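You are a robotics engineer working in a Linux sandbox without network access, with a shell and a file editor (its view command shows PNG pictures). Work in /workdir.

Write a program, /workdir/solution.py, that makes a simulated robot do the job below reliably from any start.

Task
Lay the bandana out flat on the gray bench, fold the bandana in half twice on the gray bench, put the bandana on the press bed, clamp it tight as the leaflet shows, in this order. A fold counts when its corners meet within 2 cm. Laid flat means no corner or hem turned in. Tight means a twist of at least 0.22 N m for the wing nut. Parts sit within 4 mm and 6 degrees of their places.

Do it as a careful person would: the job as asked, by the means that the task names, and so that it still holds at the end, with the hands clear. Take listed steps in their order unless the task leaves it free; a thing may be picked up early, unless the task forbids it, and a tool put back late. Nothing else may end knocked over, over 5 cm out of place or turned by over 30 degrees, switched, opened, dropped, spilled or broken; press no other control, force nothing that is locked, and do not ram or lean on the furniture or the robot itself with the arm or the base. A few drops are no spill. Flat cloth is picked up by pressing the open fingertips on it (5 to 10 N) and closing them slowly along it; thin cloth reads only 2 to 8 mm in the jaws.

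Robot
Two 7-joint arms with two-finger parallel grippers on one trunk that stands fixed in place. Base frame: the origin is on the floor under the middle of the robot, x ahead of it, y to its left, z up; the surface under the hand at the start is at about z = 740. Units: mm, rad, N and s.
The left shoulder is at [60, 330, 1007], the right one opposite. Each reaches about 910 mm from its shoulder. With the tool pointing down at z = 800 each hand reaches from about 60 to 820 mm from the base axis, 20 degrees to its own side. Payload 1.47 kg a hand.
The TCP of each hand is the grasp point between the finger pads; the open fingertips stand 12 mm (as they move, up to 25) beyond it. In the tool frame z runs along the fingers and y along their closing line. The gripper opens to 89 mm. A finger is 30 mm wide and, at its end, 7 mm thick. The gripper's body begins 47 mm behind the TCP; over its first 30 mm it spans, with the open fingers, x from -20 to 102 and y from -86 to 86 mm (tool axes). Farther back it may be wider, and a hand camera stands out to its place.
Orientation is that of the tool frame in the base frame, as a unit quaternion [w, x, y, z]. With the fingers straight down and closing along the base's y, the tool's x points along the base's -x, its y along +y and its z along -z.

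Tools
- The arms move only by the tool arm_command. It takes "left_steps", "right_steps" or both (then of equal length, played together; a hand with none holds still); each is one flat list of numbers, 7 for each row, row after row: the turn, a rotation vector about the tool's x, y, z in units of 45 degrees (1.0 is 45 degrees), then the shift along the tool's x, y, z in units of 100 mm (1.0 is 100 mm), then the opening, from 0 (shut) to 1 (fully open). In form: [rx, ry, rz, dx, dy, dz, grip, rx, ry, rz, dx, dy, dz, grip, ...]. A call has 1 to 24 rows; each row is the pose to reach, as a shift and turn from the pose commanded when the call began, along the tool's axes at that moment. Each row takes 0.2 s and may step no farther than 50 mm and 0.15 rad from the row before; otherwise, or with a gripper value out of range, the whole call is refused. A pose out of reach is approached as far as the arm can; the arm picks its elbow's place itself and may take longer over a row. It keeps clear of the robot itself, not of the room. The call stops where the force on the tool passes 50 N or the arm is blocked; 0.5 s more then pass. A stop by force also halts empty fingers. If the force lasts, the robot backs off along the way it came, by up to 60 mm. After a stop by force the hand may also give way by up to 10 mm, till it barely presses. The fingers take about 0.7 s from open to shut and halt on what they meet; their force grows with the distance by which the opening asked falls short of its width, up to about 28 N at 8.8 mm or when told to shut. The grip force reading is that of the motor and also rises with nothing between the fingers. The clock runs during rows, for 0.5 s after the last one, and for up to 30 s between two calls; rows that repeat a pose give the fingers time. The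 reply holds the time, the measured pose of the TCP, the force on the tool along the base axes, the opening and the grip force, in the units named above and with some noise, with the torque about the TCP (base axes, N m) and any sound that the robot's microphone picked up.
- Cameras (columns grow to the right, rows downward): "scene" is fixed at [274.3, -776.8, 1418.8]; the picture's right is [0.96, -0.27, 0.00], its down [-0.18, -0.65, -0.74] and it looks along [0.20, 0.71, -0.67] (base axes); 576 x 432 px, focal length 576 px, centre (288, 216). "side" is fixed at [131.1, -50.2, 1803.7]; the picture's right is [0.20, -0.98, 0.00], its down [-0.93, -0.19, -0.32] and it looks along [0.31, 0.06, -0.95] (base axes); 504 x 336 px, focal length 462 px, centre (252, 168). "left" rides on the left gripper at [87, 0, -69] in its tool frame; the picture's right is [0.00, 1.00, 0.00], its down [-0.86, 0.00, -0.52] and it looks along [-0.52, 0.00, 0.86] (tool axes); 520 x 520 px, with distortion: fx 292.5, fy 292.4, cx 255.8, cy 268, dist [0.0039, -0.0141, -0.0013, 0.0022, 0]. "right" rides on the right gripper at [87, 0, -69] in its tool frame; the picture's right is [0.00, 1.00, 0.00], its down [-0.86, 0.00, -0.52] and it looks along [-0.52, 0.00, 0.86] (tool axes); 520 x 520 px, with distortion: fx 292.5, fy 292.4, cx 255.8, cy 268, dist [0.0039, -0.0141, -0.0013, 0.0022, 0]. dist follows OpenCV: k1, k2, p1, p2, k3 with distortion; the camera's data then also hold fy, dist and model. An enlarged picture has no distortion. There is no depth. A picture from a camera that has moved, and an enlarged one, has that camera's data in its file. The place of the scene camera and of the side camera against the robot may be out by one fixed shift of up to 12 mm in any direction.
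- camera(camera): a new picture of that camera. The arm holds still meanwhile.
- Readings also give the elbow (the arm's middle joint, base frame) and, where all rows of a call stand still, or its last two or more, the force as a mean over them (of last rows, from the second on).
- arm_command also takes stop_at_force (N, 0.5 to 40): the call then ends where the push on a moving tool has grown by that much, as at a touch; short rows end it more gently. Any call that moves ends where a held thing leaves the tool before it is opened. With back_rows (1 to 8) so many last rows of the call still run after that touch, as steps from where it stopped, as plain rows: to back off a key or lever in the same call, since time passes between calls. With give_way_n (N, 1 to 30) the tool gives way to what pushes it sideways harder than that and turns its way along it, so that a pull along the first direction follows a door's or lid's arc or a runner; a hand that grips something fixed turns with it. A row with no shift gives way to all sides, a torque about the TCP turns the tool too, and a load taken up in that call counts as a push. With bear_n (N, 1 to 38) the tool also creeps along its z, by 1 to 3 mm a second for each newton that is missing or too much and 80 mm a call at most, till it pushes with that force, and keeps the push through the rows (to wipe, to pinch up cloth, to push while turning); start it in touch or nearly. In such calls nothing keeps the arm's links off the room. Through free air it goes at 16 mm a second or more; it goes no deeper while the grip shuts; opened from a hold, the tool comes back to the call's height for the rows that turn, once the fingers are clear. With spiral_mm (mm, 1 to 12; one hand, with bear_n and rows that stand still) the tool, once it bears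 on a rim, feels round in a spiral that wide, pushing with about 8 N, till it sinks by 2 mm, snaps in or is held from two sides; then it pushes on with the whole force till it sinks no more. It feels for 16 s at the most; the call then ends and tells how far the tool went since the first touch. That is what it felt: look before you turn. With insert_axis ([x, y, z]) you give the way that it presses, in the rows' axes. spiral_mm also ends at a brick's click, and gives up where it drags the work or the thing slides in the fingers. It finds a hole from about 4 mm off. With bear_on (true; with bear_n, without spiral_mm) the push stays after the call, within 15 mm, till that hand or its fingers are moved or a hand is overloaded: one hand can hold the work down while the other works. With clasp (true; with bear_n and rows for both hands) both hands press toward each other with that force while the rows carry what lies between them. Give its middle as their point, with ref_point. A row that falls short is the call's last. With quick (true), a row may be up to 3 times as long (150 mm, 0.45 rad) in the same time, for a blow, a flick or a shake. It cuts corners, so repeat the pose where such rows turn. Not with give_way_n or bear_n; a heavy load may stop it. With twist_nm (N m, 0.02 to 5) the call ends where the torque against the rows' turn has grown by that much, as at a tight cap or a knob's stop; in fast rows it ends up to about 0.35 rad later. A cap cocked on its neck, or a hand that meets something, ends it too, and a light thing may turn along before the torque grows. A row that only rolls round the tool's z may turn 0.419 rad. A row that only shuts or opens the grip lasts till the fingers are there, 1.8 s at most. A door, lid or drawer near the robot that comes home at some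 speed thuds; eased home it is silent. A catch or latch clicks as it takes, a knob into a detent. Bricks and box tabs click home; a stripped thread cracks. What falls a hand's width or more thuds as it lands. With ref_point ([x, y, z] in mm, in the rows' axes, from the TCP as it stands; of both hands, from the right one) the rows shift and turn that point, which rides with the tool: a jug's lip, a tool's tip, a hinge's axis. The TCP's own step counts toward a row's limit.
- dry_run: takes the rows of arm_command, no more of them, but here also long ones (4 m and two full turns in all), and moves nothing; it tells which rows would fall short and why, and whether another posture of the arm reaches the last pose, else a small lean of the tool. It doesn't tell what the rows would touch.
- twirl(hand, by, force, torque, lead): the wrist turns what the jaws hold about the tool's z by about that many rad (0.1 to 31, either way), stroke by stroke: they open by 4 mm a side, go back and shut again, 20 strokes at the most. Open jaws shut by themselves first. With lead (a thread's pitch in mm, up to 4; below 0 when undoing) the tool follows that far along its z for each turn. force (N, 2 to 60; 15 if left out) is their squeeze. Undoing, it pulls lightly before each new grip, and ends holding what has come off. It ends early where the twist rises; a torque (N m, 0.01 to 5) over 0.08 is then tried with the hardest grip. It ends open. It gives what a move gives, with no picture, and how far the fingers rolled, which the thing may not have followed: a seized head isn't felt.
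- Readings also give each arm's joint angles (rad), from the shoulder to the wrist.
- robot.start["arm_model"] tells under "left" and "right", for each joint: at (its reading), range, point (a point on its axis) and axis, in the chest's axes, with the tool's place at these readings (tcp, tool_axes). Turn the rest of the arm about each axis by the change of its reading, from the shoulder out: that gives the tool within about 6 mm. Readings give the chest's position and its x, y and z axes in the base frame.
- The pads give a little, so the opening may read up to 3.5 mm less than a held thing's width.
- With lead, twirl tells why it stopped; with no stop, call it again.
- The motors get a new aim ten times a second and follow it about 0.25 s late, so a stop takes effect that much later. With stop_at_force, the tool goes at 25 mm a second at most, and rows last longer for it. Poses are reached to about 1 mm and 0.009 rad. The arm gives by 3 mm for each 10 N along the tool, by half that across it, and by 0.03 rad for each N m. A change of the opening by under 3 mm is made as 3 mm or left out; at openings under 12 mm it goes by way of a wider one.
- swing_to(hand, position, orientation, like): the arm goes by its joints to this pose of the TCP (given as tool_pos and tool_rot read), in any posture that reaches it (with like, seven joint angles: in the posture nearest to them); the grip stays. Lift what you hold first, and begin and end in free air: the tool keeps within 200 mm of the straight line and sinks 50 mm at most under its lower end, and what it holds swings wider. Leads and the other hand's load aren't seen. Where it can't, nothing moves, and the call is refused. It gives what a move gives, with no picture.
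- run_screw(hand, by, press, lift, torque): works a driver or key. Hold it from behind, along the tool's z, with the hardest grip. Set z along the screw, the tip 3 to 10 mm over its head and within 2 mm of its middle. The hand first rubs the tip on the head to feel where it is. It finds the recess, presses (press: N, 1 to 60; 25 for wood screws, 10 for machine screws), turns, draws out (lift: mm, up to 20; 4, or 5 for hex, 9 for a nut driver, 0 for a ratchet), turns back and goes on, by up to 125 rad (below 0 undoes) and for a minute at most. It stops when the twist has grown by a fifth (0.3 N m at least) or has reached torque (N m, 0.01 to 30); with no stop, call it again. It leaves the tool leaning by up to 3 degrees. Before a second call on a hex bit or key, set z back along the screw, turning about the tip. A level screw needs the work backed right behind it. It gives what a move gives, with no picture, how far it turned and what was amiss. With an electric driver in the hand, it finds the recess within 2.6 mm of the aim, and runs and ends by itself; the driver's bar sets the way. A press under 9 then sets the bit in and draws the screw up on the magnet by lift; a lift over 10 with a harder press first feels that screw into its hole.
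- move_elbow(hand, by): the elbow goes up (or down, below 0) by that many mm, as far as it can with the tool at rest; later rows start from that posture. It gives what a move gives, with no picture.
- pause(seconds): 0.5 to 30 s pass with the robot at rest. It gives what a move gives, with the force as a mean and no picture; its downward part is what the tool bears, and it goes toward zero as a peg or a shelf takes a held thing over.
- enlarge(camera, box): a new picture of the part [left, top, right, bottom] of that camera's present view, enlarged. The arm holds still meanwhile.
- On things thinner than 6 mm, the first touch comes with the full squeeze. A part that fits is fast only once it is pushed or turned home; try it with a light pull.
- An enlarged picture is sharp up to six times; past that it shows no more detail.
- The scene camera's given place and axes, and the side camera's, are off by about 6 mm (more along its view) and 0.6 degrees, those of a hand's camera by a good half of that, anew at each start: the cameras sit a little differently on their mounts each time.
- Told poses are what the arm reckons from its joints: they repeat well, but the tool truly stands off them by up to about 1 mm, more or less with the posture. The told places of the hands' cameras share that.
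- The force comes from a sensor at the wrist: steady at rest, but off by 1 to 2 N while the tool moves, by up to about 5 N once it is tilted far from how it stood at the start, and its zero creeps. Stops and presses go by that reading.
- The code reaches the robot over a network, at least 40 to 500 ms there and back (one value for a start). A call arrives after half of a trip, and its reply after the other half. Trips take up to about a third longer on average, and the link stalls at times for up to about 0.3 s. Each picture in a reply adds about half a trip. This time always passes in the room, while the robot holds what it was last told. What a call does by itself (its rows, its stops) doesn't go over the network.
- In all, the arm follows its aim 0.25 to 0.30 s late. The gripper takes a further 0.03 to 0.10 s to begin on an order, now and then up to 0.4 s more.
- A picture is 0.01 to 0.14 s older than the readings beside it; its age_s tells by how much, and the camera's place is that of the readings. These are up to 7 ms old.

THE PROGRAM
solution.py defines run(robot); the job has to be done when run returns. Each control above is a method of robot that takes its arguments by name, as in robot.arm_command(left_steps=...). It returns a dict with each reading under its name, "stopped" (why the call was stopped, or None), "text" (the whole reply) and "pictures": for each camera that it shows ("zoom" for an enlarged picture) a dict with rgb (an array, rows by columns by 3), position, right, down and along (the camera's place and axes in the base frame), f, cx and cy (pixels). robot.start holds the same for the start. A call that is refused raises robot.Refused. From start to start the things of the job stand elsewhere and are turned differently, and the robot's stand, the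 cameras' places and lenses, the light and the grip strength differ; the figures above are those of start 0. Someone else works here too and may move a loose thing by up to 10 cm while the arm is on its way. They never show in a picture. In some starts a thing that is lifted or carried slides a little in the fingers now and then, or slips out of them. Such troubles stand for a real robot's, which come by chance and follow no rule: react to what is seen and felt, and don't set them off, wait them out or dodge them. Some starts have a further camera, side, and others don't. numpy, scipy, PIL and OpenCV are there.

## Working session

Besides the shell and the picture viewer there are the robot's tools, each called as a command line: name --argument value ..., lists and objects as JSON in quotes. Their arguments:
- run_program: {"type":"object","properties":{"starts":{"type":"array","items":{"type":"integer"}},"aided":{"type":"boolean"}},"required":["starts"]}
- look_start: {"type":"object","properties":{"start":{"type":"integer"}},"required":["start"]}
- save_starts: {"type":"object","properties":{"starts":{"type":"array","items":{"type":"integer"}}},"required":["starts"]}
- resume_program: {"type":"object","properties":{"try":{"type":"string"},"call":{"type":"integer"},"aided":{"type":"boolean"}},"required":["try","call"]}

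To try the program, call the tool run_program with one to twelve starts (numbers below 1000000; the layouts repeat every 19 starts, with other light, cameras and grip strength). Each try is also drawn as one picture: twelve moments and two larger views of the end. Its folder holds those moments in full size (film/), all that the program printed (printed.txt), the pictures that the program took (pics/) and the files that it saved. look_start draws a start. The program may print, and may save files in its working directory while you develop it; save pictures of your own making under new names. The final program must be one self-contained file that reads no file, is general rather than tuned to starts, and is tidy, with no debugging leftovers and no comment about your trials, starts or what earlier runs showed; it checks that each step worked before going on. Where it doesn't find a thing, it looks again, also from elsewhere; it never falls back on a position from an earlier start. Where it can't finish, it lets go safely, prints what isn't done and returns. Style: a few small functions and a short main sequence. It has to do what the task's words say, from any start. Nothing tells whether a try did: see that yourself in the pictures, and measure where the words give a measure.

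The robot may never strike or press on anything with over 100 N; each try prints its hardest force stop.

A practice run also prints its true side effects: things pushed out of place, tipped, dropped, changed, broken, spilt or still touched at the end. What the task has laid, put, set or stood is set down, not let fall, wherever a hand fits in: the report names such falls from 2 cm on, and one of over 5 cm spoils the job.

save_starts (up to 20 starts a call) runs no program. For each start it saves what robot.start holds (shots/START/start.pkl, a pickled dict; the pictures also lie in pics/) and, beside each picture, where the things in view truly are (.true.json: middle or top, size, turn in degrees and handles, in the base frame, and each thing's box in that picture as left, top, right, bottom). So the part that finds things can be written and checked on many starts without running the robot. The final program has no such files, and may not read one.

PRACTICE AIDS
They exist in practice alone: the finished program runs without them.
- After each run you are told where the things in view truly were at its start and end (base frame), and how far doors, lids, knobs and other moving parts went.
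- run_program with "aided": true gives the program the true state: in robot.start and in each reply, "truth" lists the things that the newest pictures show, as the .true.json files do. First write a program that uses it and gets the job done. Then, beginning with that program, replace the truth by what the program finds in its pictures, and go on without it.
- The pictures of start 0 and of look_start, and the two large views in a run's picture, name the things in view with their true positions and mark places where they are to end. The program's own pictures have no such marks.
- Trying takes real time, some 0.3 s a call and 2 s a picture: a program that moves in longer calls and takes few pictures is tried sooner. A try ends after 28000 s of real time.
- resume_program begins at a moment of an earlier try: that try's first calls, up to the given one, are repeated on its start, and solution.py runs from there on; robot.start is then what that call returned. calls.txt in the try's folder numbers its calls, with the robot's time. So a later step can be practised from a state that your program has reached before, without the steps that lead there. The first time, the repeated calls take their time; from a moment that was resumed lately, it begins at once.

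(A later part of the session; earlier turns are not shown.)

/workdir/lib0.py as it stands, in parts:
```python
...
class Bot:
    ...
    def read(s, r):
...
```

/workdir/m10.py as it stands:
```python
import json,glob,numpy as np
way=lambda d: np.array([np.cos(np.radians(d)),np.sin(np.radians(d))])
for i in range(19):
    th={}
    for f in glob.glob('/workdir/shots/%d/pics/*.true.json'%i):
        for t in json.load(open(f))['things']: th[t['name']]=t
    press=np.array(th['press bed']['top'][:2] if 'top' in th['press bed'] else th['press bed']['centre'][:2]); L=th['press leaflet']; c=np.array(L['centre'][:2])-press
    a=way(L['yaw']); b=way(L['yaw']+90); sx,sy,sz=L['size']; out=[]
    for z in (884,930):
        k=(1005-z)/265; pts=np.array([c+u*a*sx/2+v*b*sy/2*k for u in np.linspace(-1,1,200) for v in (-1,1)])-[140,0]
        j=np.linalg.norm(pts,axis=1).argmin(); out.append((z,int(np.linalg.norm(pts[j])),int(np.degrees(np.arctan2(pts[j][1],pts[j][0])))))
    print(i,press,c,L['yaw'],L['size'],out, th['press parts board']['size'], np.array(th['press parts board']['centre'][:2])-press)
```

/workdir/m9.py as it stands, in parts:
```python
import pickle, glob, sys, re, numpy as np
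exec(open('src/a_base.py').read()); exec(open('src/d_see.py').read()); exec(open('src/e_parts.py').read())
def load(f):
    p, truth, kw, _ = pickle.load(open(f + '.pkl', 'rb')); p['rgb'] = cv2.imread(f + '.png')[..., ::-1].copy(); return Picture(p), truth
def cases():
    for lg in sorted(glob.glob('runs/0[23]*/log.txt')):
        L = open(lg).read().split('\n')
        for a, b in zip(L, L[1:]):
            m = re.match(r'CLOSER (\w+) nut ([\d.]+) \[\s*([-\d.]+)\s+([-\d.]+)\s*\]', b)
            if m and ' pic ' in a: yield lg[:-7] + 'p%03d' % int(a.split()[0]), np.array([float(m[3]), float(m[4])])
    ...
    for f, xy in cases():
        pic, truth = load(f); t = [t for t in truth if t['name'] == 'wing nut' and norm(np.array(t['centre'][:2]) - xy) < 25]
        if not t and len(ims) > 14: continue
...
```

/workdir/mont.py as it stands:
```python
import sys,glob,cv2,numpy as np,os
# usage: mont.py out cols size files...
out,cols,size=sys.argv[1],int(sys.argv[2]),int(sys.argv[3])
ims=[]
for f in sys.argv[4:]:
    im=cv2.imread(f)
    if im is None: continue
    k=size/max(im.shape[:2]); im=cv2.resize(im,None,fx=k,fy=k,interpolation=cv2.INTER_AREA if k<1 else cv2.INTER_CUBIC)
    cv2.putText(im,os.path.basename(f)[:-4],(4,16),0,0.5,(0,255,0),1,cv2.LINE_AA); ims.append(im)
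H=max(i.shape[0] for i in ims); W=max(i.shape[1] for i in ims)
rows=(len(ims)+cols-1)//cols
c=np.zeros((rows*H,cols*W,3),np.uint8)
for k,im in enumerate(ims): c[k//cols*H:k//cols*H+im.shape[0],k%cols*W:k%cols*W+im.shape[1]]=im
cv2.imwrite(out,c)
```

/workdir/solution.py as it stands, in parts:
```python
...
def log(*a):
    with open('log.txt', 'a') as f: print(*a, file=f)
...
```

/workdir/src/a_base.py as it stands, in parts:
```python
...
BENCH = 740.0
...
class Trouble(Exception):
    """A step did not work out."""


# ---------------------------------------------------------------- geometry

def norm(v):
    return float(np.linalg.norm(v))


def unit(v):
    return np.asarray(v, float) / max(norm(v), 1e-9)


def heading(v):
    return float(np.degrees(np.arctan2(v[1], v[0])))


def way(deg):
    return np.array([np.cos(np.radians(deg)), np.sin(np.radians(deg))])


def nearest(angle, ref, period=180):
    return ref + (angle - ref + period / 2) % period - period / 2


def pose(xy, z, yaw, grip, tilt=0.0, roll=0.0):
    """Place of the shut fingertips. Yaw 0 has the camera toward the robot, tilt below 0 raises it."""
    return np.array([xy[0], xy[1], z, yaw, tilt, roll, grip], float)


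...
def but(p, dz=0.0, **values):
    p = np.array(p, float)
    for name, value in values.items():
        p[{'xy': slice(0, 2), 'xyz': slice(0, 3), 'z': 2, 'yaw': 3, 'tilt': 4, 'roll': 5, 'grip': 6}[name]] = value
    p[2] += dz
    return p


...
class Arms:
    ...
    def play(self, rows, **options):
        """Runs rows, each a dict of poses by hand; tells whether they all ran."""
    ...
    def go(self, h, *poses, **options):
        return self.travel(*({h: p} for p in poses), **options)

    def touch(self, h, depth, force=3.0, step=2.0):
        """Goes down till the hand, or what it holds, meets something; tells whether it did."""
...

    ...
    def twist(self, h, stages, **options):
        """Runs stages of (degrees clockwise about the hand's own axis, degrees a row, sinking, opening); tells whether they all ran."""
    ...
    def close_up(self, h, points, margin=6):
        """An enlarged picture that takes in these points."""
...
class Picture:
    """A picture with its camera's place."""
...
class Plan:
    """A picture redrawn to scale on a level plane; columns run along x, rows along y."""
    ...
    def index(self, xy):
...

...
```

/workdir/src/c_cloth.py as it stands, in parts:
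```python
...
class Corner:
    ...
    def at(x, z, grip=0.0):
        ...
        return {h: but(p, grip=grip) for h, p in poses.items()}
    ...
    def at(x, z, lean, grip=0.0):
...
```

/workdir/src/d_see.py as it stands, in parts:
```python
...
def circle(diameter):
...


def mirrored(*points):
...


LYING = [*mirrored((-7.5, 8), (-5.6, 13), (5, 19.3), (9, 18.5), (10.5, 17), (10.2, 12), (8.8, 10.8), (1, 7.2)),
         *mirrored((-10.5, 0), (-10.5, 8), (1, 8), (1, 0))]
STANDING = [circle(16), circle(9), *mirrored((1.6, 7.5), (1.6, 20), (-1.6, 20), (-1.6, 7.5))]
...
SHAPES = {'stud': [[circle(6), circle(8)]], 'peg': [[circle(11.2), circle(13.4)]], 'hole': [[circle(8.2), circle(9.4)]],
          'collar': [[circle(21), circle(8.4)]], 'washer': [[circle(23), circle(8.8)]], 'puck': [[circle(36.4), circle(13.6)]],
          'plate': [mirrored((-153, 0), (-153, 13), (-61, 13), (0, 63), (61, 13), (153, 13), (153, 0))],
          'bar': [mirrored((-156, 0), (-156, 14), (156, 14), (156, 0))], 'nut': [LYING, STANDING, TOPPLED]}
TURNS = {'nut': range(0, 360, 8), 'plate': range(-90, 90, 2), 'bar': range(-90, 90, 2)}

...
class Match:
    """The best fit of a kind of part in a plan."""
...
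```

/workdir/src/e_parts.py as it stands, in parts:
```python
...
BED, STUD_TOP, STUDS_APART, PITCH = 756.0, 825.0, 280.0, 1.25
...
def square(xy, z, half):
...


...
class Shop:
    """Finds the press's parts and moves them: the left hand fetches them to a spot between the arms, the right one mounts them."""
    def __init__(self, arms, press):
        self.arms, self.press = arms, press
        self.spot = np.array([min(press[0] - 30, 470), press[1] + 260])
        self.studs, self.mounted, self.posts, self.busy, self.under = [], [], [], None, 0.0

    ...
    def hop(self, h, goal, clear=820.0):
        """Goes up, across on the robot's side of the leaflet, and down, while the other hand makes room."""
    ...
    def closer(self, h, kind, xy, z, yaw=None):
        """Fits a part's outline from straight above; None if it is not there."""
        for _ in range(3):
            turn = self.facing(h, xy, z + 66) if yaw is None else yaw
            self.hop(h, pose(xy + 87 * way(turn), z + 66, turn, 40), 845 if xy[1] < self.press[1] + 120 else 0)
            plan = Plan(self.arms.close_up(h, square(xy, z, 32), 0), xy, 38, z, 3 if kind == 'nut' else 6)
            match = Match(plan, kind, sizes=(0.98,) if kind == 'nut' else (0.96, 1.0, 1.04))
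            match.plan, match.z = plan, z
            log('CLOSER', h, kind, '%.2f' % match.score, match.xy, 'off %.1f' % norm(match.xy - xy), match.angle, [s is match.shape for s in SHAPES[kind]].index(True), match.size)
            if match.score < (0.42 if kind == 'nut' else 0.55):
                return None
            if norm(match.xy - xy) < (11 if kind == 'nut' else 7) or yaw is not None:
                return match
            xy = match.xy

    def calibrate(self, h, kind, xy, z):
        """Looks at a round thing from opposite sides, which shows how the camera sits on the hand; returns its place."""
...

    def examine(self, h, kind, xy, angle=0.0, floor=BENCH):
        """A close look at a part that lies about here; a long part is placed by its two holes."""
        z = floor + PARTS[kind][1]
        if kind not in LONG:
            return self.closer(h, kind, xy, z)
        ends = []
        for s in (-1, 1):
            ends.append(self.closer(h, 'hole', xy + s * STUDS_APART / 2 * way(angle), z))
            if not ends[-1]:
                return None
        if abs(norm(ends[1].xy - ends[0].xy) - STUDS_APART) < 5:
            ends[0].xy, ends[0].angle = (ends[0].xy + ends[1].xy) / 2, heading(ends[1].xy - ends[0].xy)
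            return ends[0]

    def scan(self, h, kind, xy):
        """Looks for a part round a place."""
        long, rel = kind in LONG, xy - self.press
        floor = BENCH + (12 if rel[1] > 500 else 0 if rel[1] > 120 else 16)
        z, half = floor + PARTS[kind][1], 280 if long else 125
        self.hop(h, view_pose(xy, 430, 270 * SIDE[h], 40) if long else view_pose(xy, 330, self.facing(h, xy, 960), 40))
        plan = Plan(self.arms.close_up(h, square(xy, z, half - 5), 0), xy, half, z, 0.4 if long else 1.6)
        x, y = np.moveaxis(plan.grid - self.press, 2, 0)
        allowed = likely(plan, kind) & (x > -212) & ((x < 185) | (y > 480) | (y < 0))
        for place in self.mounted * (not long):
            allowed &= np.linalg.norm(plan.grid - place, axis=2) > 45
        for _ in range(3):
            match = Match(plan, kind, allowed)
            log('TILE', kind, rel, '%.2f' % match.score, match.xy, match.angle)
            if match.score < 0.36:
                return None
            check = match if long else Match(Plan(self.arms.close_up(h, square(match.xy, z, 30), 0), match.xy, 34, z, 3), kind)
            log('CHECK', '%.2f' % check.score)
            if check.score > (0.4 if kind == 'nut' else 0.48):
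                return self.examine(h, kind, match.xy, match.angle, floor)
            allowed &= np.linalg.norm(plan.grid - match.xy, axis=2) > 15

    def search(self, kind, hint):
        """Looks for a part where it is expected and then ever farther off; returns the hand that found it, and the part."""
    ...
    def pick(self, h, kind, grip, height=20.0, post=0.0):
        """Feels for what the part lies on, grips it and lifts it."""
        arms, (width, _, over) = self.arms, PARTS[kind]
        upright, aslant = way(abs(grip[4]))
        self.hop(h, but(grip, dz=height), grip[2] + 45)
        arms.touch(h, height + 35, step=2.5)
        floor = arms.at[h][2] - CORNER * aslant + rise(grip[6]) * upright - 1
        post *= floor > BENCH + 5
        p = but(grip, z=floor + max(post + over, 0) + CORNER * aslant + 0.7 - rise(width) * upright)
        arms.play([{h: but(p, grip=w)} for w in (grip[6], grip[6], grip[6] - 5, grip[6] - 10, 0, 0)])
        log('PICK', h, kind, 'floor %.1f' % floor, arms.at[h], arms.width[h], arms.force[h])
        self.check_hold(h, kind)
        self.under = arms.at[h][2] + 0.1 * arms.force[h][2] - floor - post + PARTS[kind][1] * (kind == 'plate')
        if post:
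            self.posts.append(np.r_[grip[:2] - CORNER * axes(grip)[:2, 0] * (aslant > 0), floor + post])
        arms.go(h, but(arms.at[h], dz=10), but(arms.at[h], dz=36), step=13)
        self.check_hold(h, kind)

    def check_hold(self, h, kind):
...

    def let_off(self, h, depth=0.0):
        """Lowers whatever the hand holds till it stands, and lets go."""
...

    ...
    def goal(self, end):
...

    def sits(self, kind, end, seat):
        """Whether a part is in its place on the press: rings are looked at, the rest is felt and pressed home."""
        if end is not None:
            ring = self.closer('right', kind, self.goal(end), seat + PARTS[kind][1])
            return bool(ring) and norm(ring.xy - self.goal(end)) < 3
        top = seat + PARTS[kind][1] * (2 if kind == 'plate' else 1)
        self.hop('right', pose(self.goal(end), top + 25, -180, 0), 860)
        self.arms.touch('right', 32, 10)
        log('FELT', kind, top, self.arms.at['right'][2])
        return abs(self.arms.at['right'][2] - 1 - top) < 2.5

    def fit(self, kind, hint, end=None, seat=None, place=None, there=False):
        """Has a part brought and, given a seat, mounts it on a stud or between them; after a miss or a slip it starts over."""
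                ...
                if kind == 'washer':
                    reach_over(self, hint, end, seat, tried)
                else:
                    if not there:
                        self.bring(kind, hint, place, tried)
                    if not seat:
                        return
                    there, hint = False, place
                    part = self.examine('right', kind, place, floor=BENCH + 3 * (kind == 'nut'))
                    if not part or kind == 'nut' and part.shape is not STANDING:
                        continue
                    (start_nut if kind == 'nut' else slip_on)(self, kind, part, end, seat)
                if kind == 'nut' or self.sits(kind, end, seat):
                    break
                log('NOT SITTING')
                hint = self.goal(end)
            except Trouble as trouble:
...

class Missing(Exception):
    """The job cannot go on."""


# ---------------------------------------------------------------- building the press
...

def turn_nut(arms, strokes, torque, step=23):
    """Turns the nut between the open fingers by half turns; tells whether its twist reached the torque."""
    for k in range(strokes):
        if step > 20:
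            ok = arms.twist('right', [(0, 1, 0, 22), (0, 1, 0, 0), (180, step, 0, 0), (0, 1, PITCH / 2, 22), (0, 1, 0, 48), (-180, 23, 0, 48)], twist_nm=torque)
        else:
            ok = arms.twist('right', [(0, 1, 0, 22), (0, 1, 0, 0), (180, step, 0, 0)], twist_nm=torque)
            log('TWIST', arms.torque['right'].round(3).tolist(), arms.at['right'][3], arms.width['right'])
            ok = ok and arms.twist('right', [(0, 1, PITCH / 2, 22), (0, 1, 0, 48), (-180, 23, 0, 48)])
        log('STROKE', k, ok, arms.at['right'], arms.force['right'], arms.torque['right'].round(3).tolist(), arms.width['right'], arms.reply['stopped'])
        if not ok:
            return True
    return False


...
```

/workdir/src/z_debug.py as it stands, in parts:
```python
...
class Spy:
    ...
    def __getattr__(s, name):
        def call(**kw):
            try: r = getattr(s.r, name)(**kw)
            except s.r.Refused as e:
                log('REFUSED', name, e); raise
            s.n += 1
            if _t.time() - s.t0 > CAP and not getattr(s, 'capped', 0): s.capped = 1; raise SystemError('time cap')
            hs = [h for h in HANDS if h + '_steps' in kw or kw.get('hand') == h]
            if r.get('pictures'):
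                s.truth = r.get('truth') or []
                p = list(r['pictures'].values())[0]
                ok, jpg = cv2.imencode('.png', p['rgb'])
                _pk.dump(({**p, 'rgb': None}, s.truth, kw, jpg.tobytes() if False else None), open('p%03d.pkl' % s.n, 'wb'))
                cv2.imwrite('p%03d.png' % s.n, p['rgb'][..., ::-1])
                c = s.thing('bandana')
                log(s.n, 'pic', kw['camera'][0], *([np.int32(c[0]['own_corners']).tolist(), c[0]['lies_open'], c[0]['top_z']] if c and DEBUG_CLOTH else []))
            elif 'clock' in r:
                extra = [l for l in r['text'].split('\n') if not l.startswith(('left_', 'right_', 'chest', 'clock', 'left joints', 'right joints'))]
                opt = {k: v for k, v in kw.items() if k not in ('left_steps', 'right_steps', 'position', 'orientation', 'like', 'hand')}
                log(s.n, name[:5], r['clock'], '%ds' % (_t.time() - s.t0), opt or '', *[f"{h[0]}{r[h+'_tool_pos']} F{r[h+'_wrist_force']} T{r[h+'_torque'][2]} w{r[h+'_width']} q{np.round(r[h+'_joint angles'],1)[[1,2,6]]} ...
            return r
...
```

```bash
cd /workdir && sed -i "s/    press=np.array(th/    if 'press leaflet' not in th or 'press parts board' not in th or 'press bed' not in th: print(i,'--'); continue\n    press=np.array(th/" m10.py && python3 m10.py | tail -13; cat > m11.py <<'EOF'
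from m9 import *
LYING[:2] = mirrored((-7.5, 8), (-5.6, 13), (5, 18.9), (8.4, 18.2), (9.9, 16.6), (9.7, 12), (8.4, 10.8), (1, 7.2))
TURNS['nut'] = range(0, 360, 6)
import time
for f, xy in cases():
    pic, truth = load(f); t = [t for t in truth if t['name'] == 'wing nut' and norm(np.array(t['centre'][:2]) - xy) < 25]
    if t and t[0]['centre'][2] > 800: continue
    z = (756 if t[0]['centre'][2] > 753 else 748) if t else 756
    plan = Plan(pic, xy, 38, z, 3); t0 = time.time(); m = Match(plan, 'nut', sizes=(0.98,)); r = np.linalg.norm(plan.grid - m.xy, axis=2)
    ring = np.median(plan.light[(r > 10) & (r < 16)])
    print(f[5:8] + f[-4:], bool(t), '%.2f' % m.score, [s is m.shape for s in SHAPES['nut']].index(True), 'centre %.2f dark %.2f' % (plan.light[r < 2.5].mean() / ring, np.percentile(plan.light[r < 7], 10) / ring), '%.1f' % (time.time() - t0))
EOF
python3 m11.py | head -60
```

```text
6 --
7 [ 483. -235.] [307. 277.] -95.0 [420.0, 193.0, 265.0] [(884, 126, 34), (930, 140, 30)] [250.0, 360.0, 20.0] [ 16. 680.]
8 --
9 [ 433. -185.] [329. 322.] -92.0 [420.0, 193.0, 265.0] [(884, 178, 39), (930, 191, 36)] [250.0, 360.0, 20.0] [-23. 646.]
10 [ 433. -335.] [354. 336.] -88.0 [420.0, 193.0, 265.0] [(884, 216, 35), (930, 230, 32)] [250.0, 360.0, 20.0] [-12. 662.]
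11 --
12 --
13 [ 533. -285.] [310. 198.] -81.0 [420.0, 193.0, 265.0] [(884, 154, 8), (930, 171, 8)] [250.0, 360.0, 20.0] [  5. 631.]
14 [ 483. -335.] [347. 350.] -94.0 [420.0, 193.0, 265.0] [(884, 206, 44), (930, 218, 40)] [250.0, 360.0, 20.0] [ 25. 681.]
15 [ 483. -285.] [360. 236.] -81.0 [420.0, 193.0, 265.0] [(884, 210, 8), (930, 226, 8)] [250.0, 360.0, 20.0] [-10. 645.]
16 [ 433. -235.] [304. 225.] -92.0 [420.0, 193.0, 265.0] [(884, 113, 8), (930, 130, 7)] [250.0, 360.0, 20.0] [  9. 683.]
17 --
18 [ 433. -285.] [317. 243.] -83.0 [420.0, 193.0, 265.0] [(884, 161, 10), (930, 178, 10)] [250.0, 360.0, 20.0] [-18. 664.]
028p036 True 0.59 0 centre 1.07 dark 0.41 1.4
028p051 True 0.67 0 centre 1.39 dark 0.71 1.2
028p067 True 0.66 1 centre 0.70 dark 0.59 1.0
028p069 True 0.67 1 centre 0.65 dark 0.50 1.0
028p072 True 0.67 1 centre 0.74 dark 0.66 1.4
028p087 True 0.64 1 centre 0.68 dark 0.55 1.5
028p090 True 0.63 1 centre 0.73 dark 0.65 1.4
028p036 True 0.59 0 centre 0.93 dark 0.46 1.3
028p051 True 0.53 0 centre 1.00 dark 0.56 1.5
028p066 True 0.69 1 centre 0.55 dark 0.48 1.5
028p068 True 0.64 1 centre 0.36 dark 0.25 1.4
028p071 True 0.73 1 centre 0.69 dark 0.60 1.4
033p063 True 0.68 0 centre 0.90 dark 0.35 1.2
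033p072 True 0.49 0 centre 1.11 dark 0.58 1.1
033p084 True 0.64 1 centre 0.67 dark 0.60 1.2
033p108 True 0.56 0 centre 0.98 dark 0.46 1.4
033p113 True 0.56 0 centre 0.98 dark 0.46 1.5
033p120 False 0.47 2 centre 1.04 dark 0.81 1.4
033p129 False 0.46 2 centre 1.05 dark 0.80 1.4
033p139 False 0.38 2 centre 1.02 dark 0.85 1.4
033p146 False 0.47 2 centre 1.01 dark 0.75 1.4
033p155 False 0.42 2 centre 1.03 dark 0.77 1.4
033p158 False 0.31 2 centre 0.97 dark 0.73 1.3
033p164 False 0.47 2 centre 1.01 dark 0.77 1.3
033p173 False 0.47 2 centre 1.03 dark 0.78 1.2
033p184 False 0.38 2 centre 1.01 dark 0.86 1.4
033p191 False 0.47 2 centre 1.02 dark 0.77 1.5
033p200 False 0.48 2 centre 1.03 dark 0.78 1.4
033p211 False 0.42 2 centre 1.03 dark 0.89 1.4
033p224 False 0.46 2 centre 1.08 dark 0.77 1.4
033p233 False 0.46 2 centre 1.02 dark 0.79 1.5
033p243 False 0.43 2 centre 1.05 dark 0.89 1.4
033p250 False 0.47 2 centre 1.02 dark 0.78 1.4
033p257 False 0.45 2 centre 1.05 dark 0.90 1.3
033p263 False 0.46 2 centre 1.02 dark 0.77 1.2
033p272 False 0.46 2 centre 1.03 dark 0.78 1.1
033p282 False 0.43 2 centre 1.05 dark 0.89 1.4
033p289 False 0.46 2 centre 1.02 dark 0.78 1.4
033p298 False 0.30 2 centre 1.04 dark 0.23 1.4
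033p301 False 0.41 2 centre 1.05 dark 0.88 1.4
033p307 False 0.46 2 centre 1.00 dark 0.78 1.3
033p316 False 0.48 2 centre 1.04 dark 0.79 1.3
033p327 False 0.42 2 centre 1.04 dark 0.88 1.3
033p340 False 0.53 2 centre 1.02 dark 0.78 1.4
033p349 False 0.49 2 centre 1.02 dark 0.73 1.3
033p359 False 0.49 2 centre 1.06 dark 0.89 1.1
033p365 False 0.44 2 centre 1.02 dark 0.84 1.0
033p370 False 0.49 2 centre 1.11 dark 0.90 1.3
033p377 False 0.51 2 centre 0.96 dark 0.77 1.4
033p386 False 0.49 2 centre 1.02 dark 0.72 1.4
033p396 False 0.41 2 centre 1.01 dark 0.83 1.3
033p398 False 0.43 2 centre 1.02 dark 0.85 1.3
033p404 False 0.50 2 centre 0.99 dark 0.71 1.4
033p412 False 0.49 2 centre 1.00 dark 0.73 1.3
033p422 False 0.41 2 centre 1.02 dark 0.85 1.3
033p429 False 0.50 2 centre 1.02 dark 0.70 1.3
033p438 False 0.49 2 centre 1.08 dark 0.77 1.2
033p446 False 0.48 2 centre 1.06 dark 0.88 1.0
033p453 False 0.49 2 centre 1.01 dark 0.71 1.3
```

```bash
cd /workdir && python3 - <<'EOF'
p='src/d_see.py'; s=open(p).read()
s=s.replace("(5, 19.3), (9, 18.5), (10.5, 17), (10.2, 12), (8.8, 10.8), (1, 7.2)","(5, 18.9), (8.4, 18.2), (9.9, 16.6), (9.7, 12), (8.4, 10.8), (1, 7.2)").replace("range(0, 360, 8)","range(0, 360, 6)")
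s+='''
    def is_post(self, plan):
        """The board's empty posts are round like a nut, but have no dark hole."""
        reach = np.linalg.norm(plan.grid - self.xy, axis=2)
        return self.shape is not LYING and plan.light[reach < 2.5].mean() > 0.9 * np.median(plan.light[(reach > 10) & (reach < 16)])
'''
open(p,'w').write(s)
p='src/e_parts.py'; s=open(p).read()
s=s.replace("sizes=(0.98,) if kind == 'nut' else (0.96, 1.0, 1.04))","sizes=(0.955, 1.005) if kind == 'nut' else (0.96, 1.0, 1.04))")
s=s.replace("            if match.score < (0.42 if kind == 'nut' else 0.55):","            if match.score < (0.36 if kind == 'nut' else 0.55) or kind == 'nut' and z < 800 and match.is_post(plan):")
s=s.replace("        floor = BENCH + (12 if rel[1] > 500 else 0 if rel[1] > 120 else 16)","        floor = BENCH + ((4 if kind == 'nut' else 12) if rel[1] > 480 else 0 if rel[1] > 120 else 16)")
s=s.replace('''        for _ in range(3):
            match = Match(plan, kind, allowed)
            log('TILE', kind, rel, '%.2f' % match.score, match.xy, match.angle)
            if match.score < 0.36:
                return None
            check = match if long else Match(Plan(self.arms.close_up(h, square(match.xy, z, 30), 0), match.xy, 34, z, 3), kind)
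            log('CHECK', '%.2f' % check.score)
            if check.score > (0.4 if kind == 'nut' else 0.48):
''','''        for _ in range(5 if kind == 'nut' else 3):
            match = Match(plan, kind, allowed)
            log('TILE', kind, rel, '%.2f' % match.score, match.xy, match.angle)
            if match.score < (0.3 if kind == 'nut' else 0.36):
                return None
            detail = plan if long else Plan(self.arms.close_up(h, square(match.xy, z, 30), 0), match.xy, 34, z, 3)
            check = match if long else Match(detail, kind)
            log('CHECK', '%.2f' % check.score)
            if check.score > 0.38 and not check.is_post(detail) if kind == 'nut' else check.score > 0.48:
''')
s=s.replace("allowed &= np.linalg.norm(plan.grid - place, axis=2) > 45","allowed &= np.linalg.norm(plan.grid - place, axis=2) > 22")
s=s.replace('''        arms.go(h, but(arms.at[h], dz=10), but(arms.at[h], dz=36), step=13)
        self.check_hold(h, kind)
''','''        arms.go(h, but(arms.at[h], dz=10), but(arms.at[h], dz=16 if kind == 'nut' else 36), step=13)
        self.check_hold(h, kind)
        if kind == 'nut' and arms.force[h][2] < -2.2:
            self.mounted.append(grip[:2])
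            self.let_off(h, 18)
            raise Trouble('what was gripped is too heavy for a nut')
''')
s=s.replace("floor=BENCH + 3 * (kind == 'nut'))","floor=BENCH + 3 * (kind == 'nut'))")
a=s.index('def turn_nut')
s=s[:a]+'''def turn_nut(arms, strokes, torque, step, sinking):
    """Turns the nut between the open fingers by half turns; tells whether its twist reached the torque."""
    turn, back = [(0, 1, 0, 22), (0, 1, 0, 0), (180, step, 0, 0)], [(0, 1, sinking, 22), (0, 1, 0, 48), (-180, 23, 0, 48)]
    for k in range(strokes):
        if not (arms.twist('right', turn + back, twist_nm=torque) if step > 20 else arms.twist('right', turn, twist_nm=torque) and arms.twist('right', back)):
            log('STOPPED', k, arms.at['right'], arms.force['right'], arms.torque['right'].round(3).tolist(), arms.width['right'], arms.reply['stopped'])
            break
    else:
        k = None
    arms.play([{'right': but(arms.at['right'], grip=w, dz=dz)} for w, dz in ((max(22, arms.at['right'][6]), 0), (48, 0), (48, 0), (48, 35))])
    return k is not None


def start_nut(shop, kind, nut, end, seat):
    """Picks a standing nut up, starts it on a stud and runs it down to just over its seat."""
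    arms = shop.arms
    shop.pick('right', kind, pose(nut.xy, nut.z, nearest(nut.angle + 90, -110), 28), 12)
    shop.hop('right', pose(shop.goal(end), STUD_TOP + shop.under + 3, -40, 0), STUD_TOP + shop.under + 10)
    arms.touch('right', 12, 3, 1.0)
    log('NUT touch', arms.at['right'], shop.under, arms.force['right'])
    arms.twist('right', [(0, 1, 0, 0)] * 4 + [(250, 15, 0, 0)], bear_n=4, twist_nm=0.15)
    log('NUT first', arms.at['right'], arms.force['right'], arms.torque['right'], arms.reply['stopped'])
    shop.check_hold('right', kind)
    if arms.at['right'][2] - shop.under > STUD_TOP - 4:
        raise Trouble('the nut does not go on')
    arms.twist('right', [(0, 1, -1, 22), (0, 1, 0, 48), (-180, 23, 0, 48)])
    turn_nut(arms, int((STUD_TOP - 8 - seat) / PITCH * 2), 0.12, 23, PITCH / 2)


def tighten(shop, end, seat, torque):
    """Looks how a nut's wings stand, and turns it on till it resists with a torque."""
    nut = shop.closer('right', 'nut', shop.goal(end), seat + 12)
    if not nut or nut.shape is not STANDING or norm(nut.xy - shop.goal(end)) > 6:
        raise Trouble('a nut is not on its stud')
    grip = pose((nut.xy + shop.goal(end)) / 2, seat + 2.5, nearest(nut.angle + 90, -110), 48)
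    shop.hop('right', grip, 860)
    if not turn_nut(shop.arms, 14, torque, 9, 0):
        raise Trouble('a nut does not get tight')
'''
s=s.replace('''        log('FELT', kind, top, self.arms.at['right'][2])
        return abs(self.arms.at['right'][2] - 1 - top) < 2.5''','''        log('FELT', kind, top, self.arms.at['right'][2])
        self.top = self.arms.at['right'][2]
        return -3 < self.top - top < (9 if kind == 'plate' else 3.5)''')
s=s.replace("self.studs, self.mounted, self.posts, self.busy, self.under = [], [], [], None, 0.0","self.studs, self.mounted, self.posts = [], [], []\n        self.busy, self.under, self.top = None, 0.0, BED")
s+='''

def build_press(arms, press, angle):
    """Collars, plate, puck, bar, washers and nuts, in the leaflet's order; the nuts are tightened in turn."""
    shop = Shop(arms, press)
    shop.studs = [persist(shop.calibrate, 'right', 'stud', press + s * STUDS_APART / 2 * way(angle), STUD_TOP) for s in (-1, 1)]
    persist(shop.calibrate_left)
    shop.fit('plate', [0, 615])
    for end in (0, 1):
        shop.fit('collar', [0, 685], end, BED, press + [-130, 180])
    shop.fit('plate', [0, 260], None, BED + 7, there=True)
    shop.fit('puck', [-125, 555], None, shop.top - 14)
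    shop.fit('bar', [0, 750], None, shop.top + 0.5)
    for end in (0, 1):
        shop.fit('washer', [115, 555], end, shop.top)
    shop.sits('bar', None, shop.top - 16)
    seat = shop.top + 2
    for end, hint in enumerate(([-130, 650], [230, 650])):
        shop.fit('nut', hint, end, seat)
    for end, torque in ((1, 0.1), (0, 0.3), (1, 0.3), (0, 0.3)):
        persist(tighten, shop, end, seat, torque)
    return shop
'''
s=s.replace('''    def examine(self''','''    def calibrate_left(self):
        collar = self.search('collar', self.press + [-85, 685])[1]
        self.calibrate('left', 'collar', collar.xy, collar.z)

    def examine(self''')
s=s.replace('''class Missing(Exception):
    """The job cannot go on."""

''','')
open(p,'w').write(s)
p='src/a_base.py'; s=open(p).read()
s=s.replace('''    """A step did not work out."""
''','''    """A step did not work out."""


class Missing(Exception):
    """The job cannot go on."""


def persist(step, *args, tries=3):
    """Runs a step, and again after a trouble."""
    for _ in range(tries):
        try:
            return step(*args)
        except Trouble as trouble:
            log('TROUBLE', trouble)
            reason = trouble
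    raise Missing(reason)
''')
open(p,'w').write(s)
EOF
ls runs | tr '\n' ' '; for d in runs/011_*; do ls $d/c*.png | wc -l; done; python3 mont.py v/a.png 9 200 $(for i in 0 1 5 7 11 13 16; do ls -v runs/011_start$i/c*.png | head -9; done) 2>&1 | tail -1
```

```text
002_start0 003_start0 004_start0 005_start0 005_start1 005_start2 005_start3 006_start0 006_start1 006_start2 006_start3 007_start0 007_start10 007_start12 007_start4 007_start5 007_start8 008_start0 008_start1 008_start2 008_start3 008_start4 008_start5 009_start0 009_start1 009_start11 009_start2 009_start4 009_start6 009_start7 009_start9 010_start0 010_start1 010_start11 010_start2 010_start7 010_start9 011_start0 011_start1 011_start11 011_start13 011_start16 011_start2 011_start5 011_start7 012_start5 013_start1 014_start5 015_start1 016_start5 017_start1 018_start5 019_start16 020_start16 021_start16 022_start16 023_start5 024_start16 025_start5 026_start0 026_start12 026_start13 026_start14 026_start18 026_start3 026_start4 026_start8 027_start0 027_start12 027_start3 028_start13 028_start3 028_start4 029_start0 029_start12 029_start3 029_start6 030_start0 030_start1 030_start12 030_start15 030_start3 030_start6 030_start9 031_start0 031_start1 031_start12 031_start15 031_start3 031_start6 031_start9 032_start3 033_start3 10
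7
10
9
10
4
7
9
```

View /workdir/v/a.png

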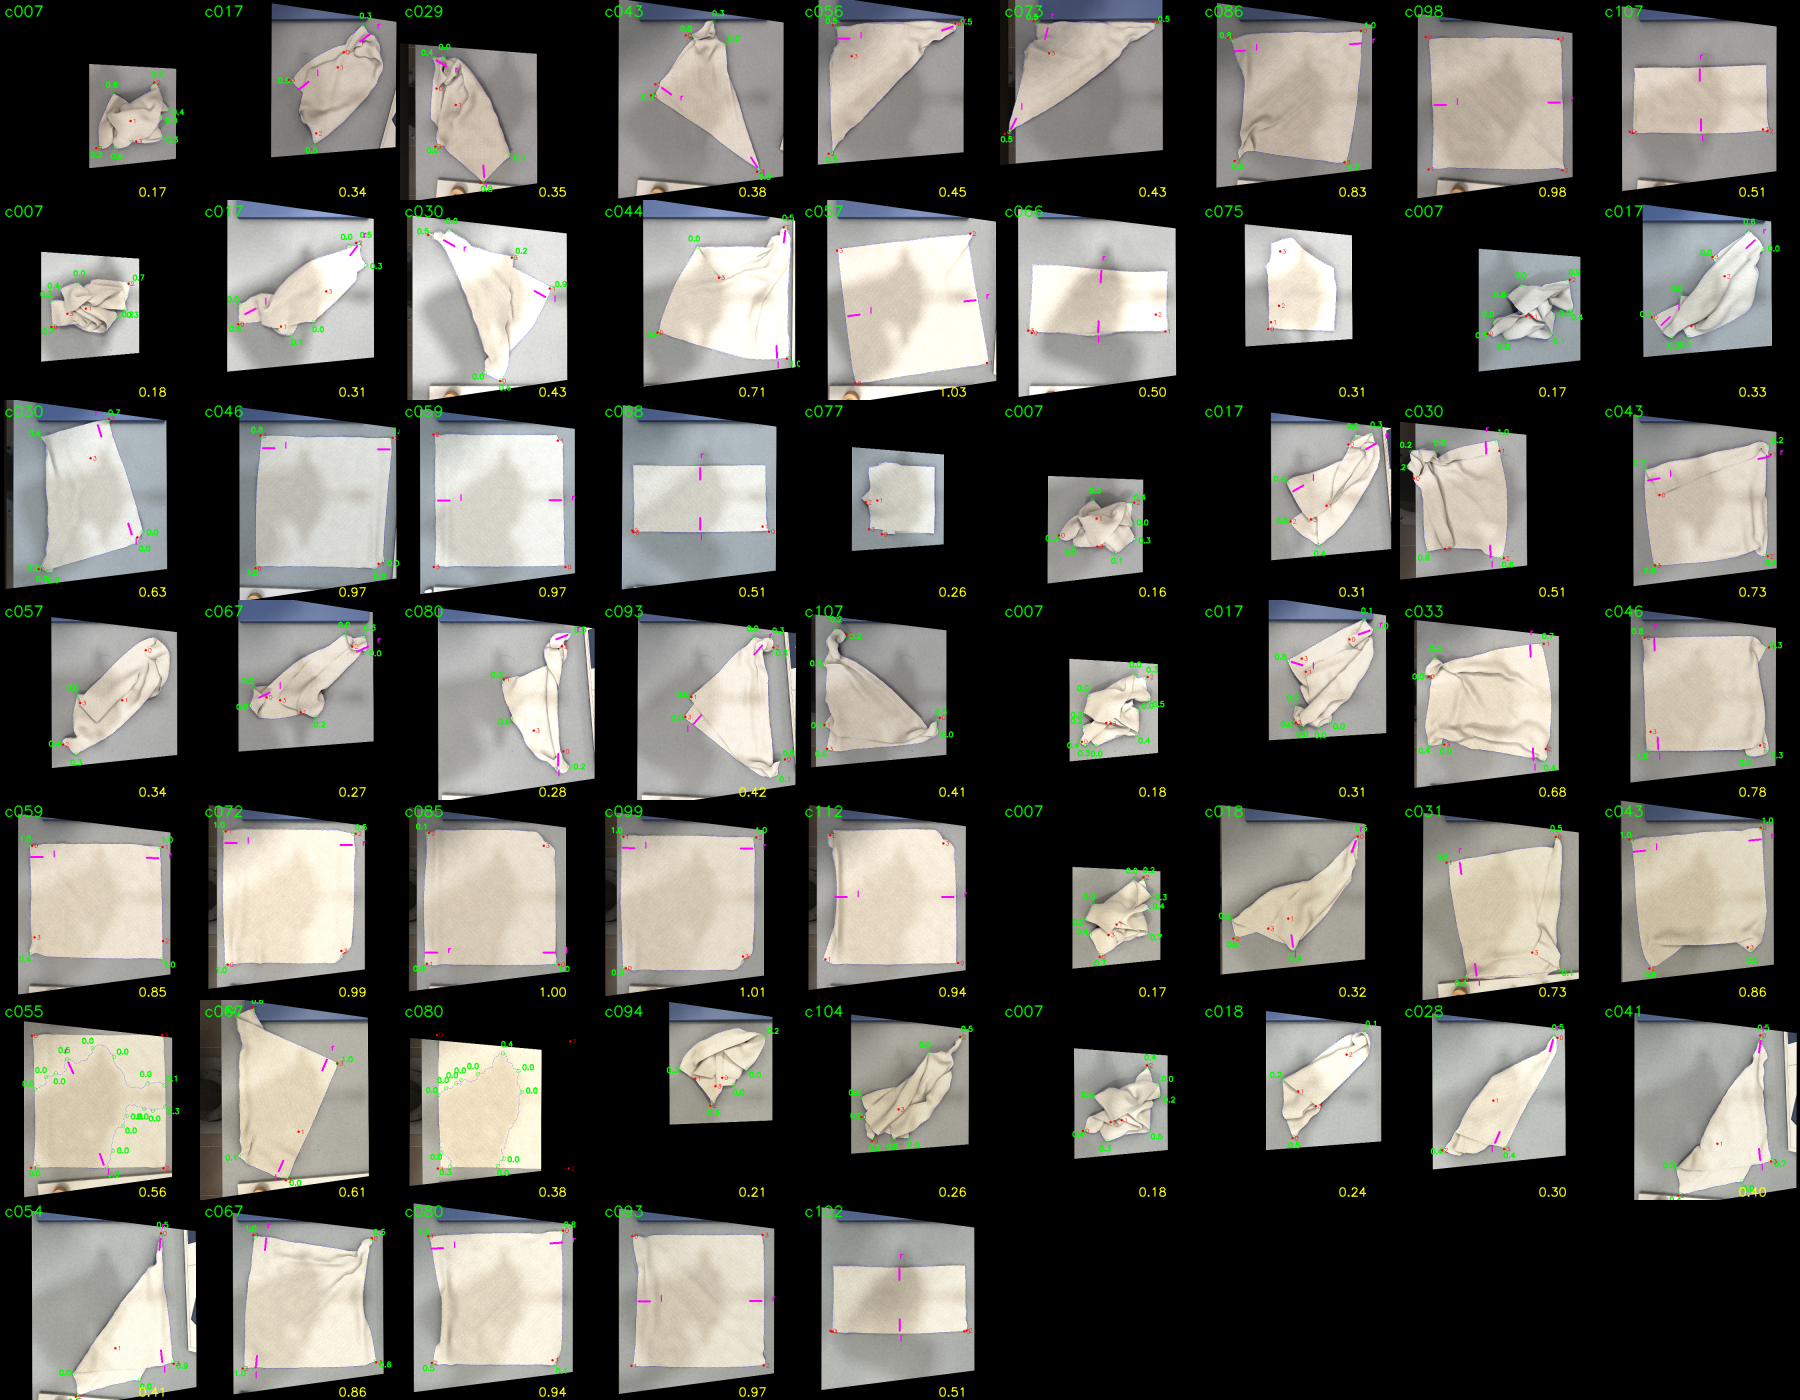

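```bash
cd /workdir && cat > m12.py <<'EOF'
import pickle, glob, sys, re, numpy as np
exec(open('src/a_base.py').read())
def load(f):
    p, truth, kw, _ = pickle.load(open(f + '.pkl', 'rb')); p['rgb'] = cv2.imread(f + '.png')[..., ::-1].copy(); return Picture(p), truth
rows = []
for f in sys.argv[1:]:
    pic, truth = load('runs/' + f); t = [t for t in truth if t['name'] == 'bandana'][0]; ims = []
    for k, c in enumerate(t['own_corners']):
        plan = Plan(pic, c[:2], 50, 741, 2.2); g = plan.rgb; g = (g - np.percentile(g, 2)) / (np.percentile(g, 99.5) - np.percentile(g, 2))
        im = np.ascontiguousarray((g.clip(0, 1) ** 1.5 * 255).astype(np.uint8)); cv2.circle(im, (110, 110), 3, (255, 0, 0), -1)
        cv2.putText(im, '%s %d z%d' % (f[9:], k, c[2]), (4, 14), 0, 0.45, (0, 255, 0), 1); ims.append(im)
    rows.append(np.hstack(ims))
rows += [rows[0] * 0] * (len(rows) % 2)
cv2.imwrite('v/a.png', np.vstack([np.hstack(rows[i:i + 2]) for i in range(0, len(rows), 2)])[..., ::-1])
EOF
python3 m12.py 011_start11/p072 011_start11/p085 011_start11/p099 011_start11/p112 011_start5/p046 011_start5/p059 011_start16/p080 011_start16/p093 011_start1/p057 011_start0/p098
```

```text
(no output)
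```

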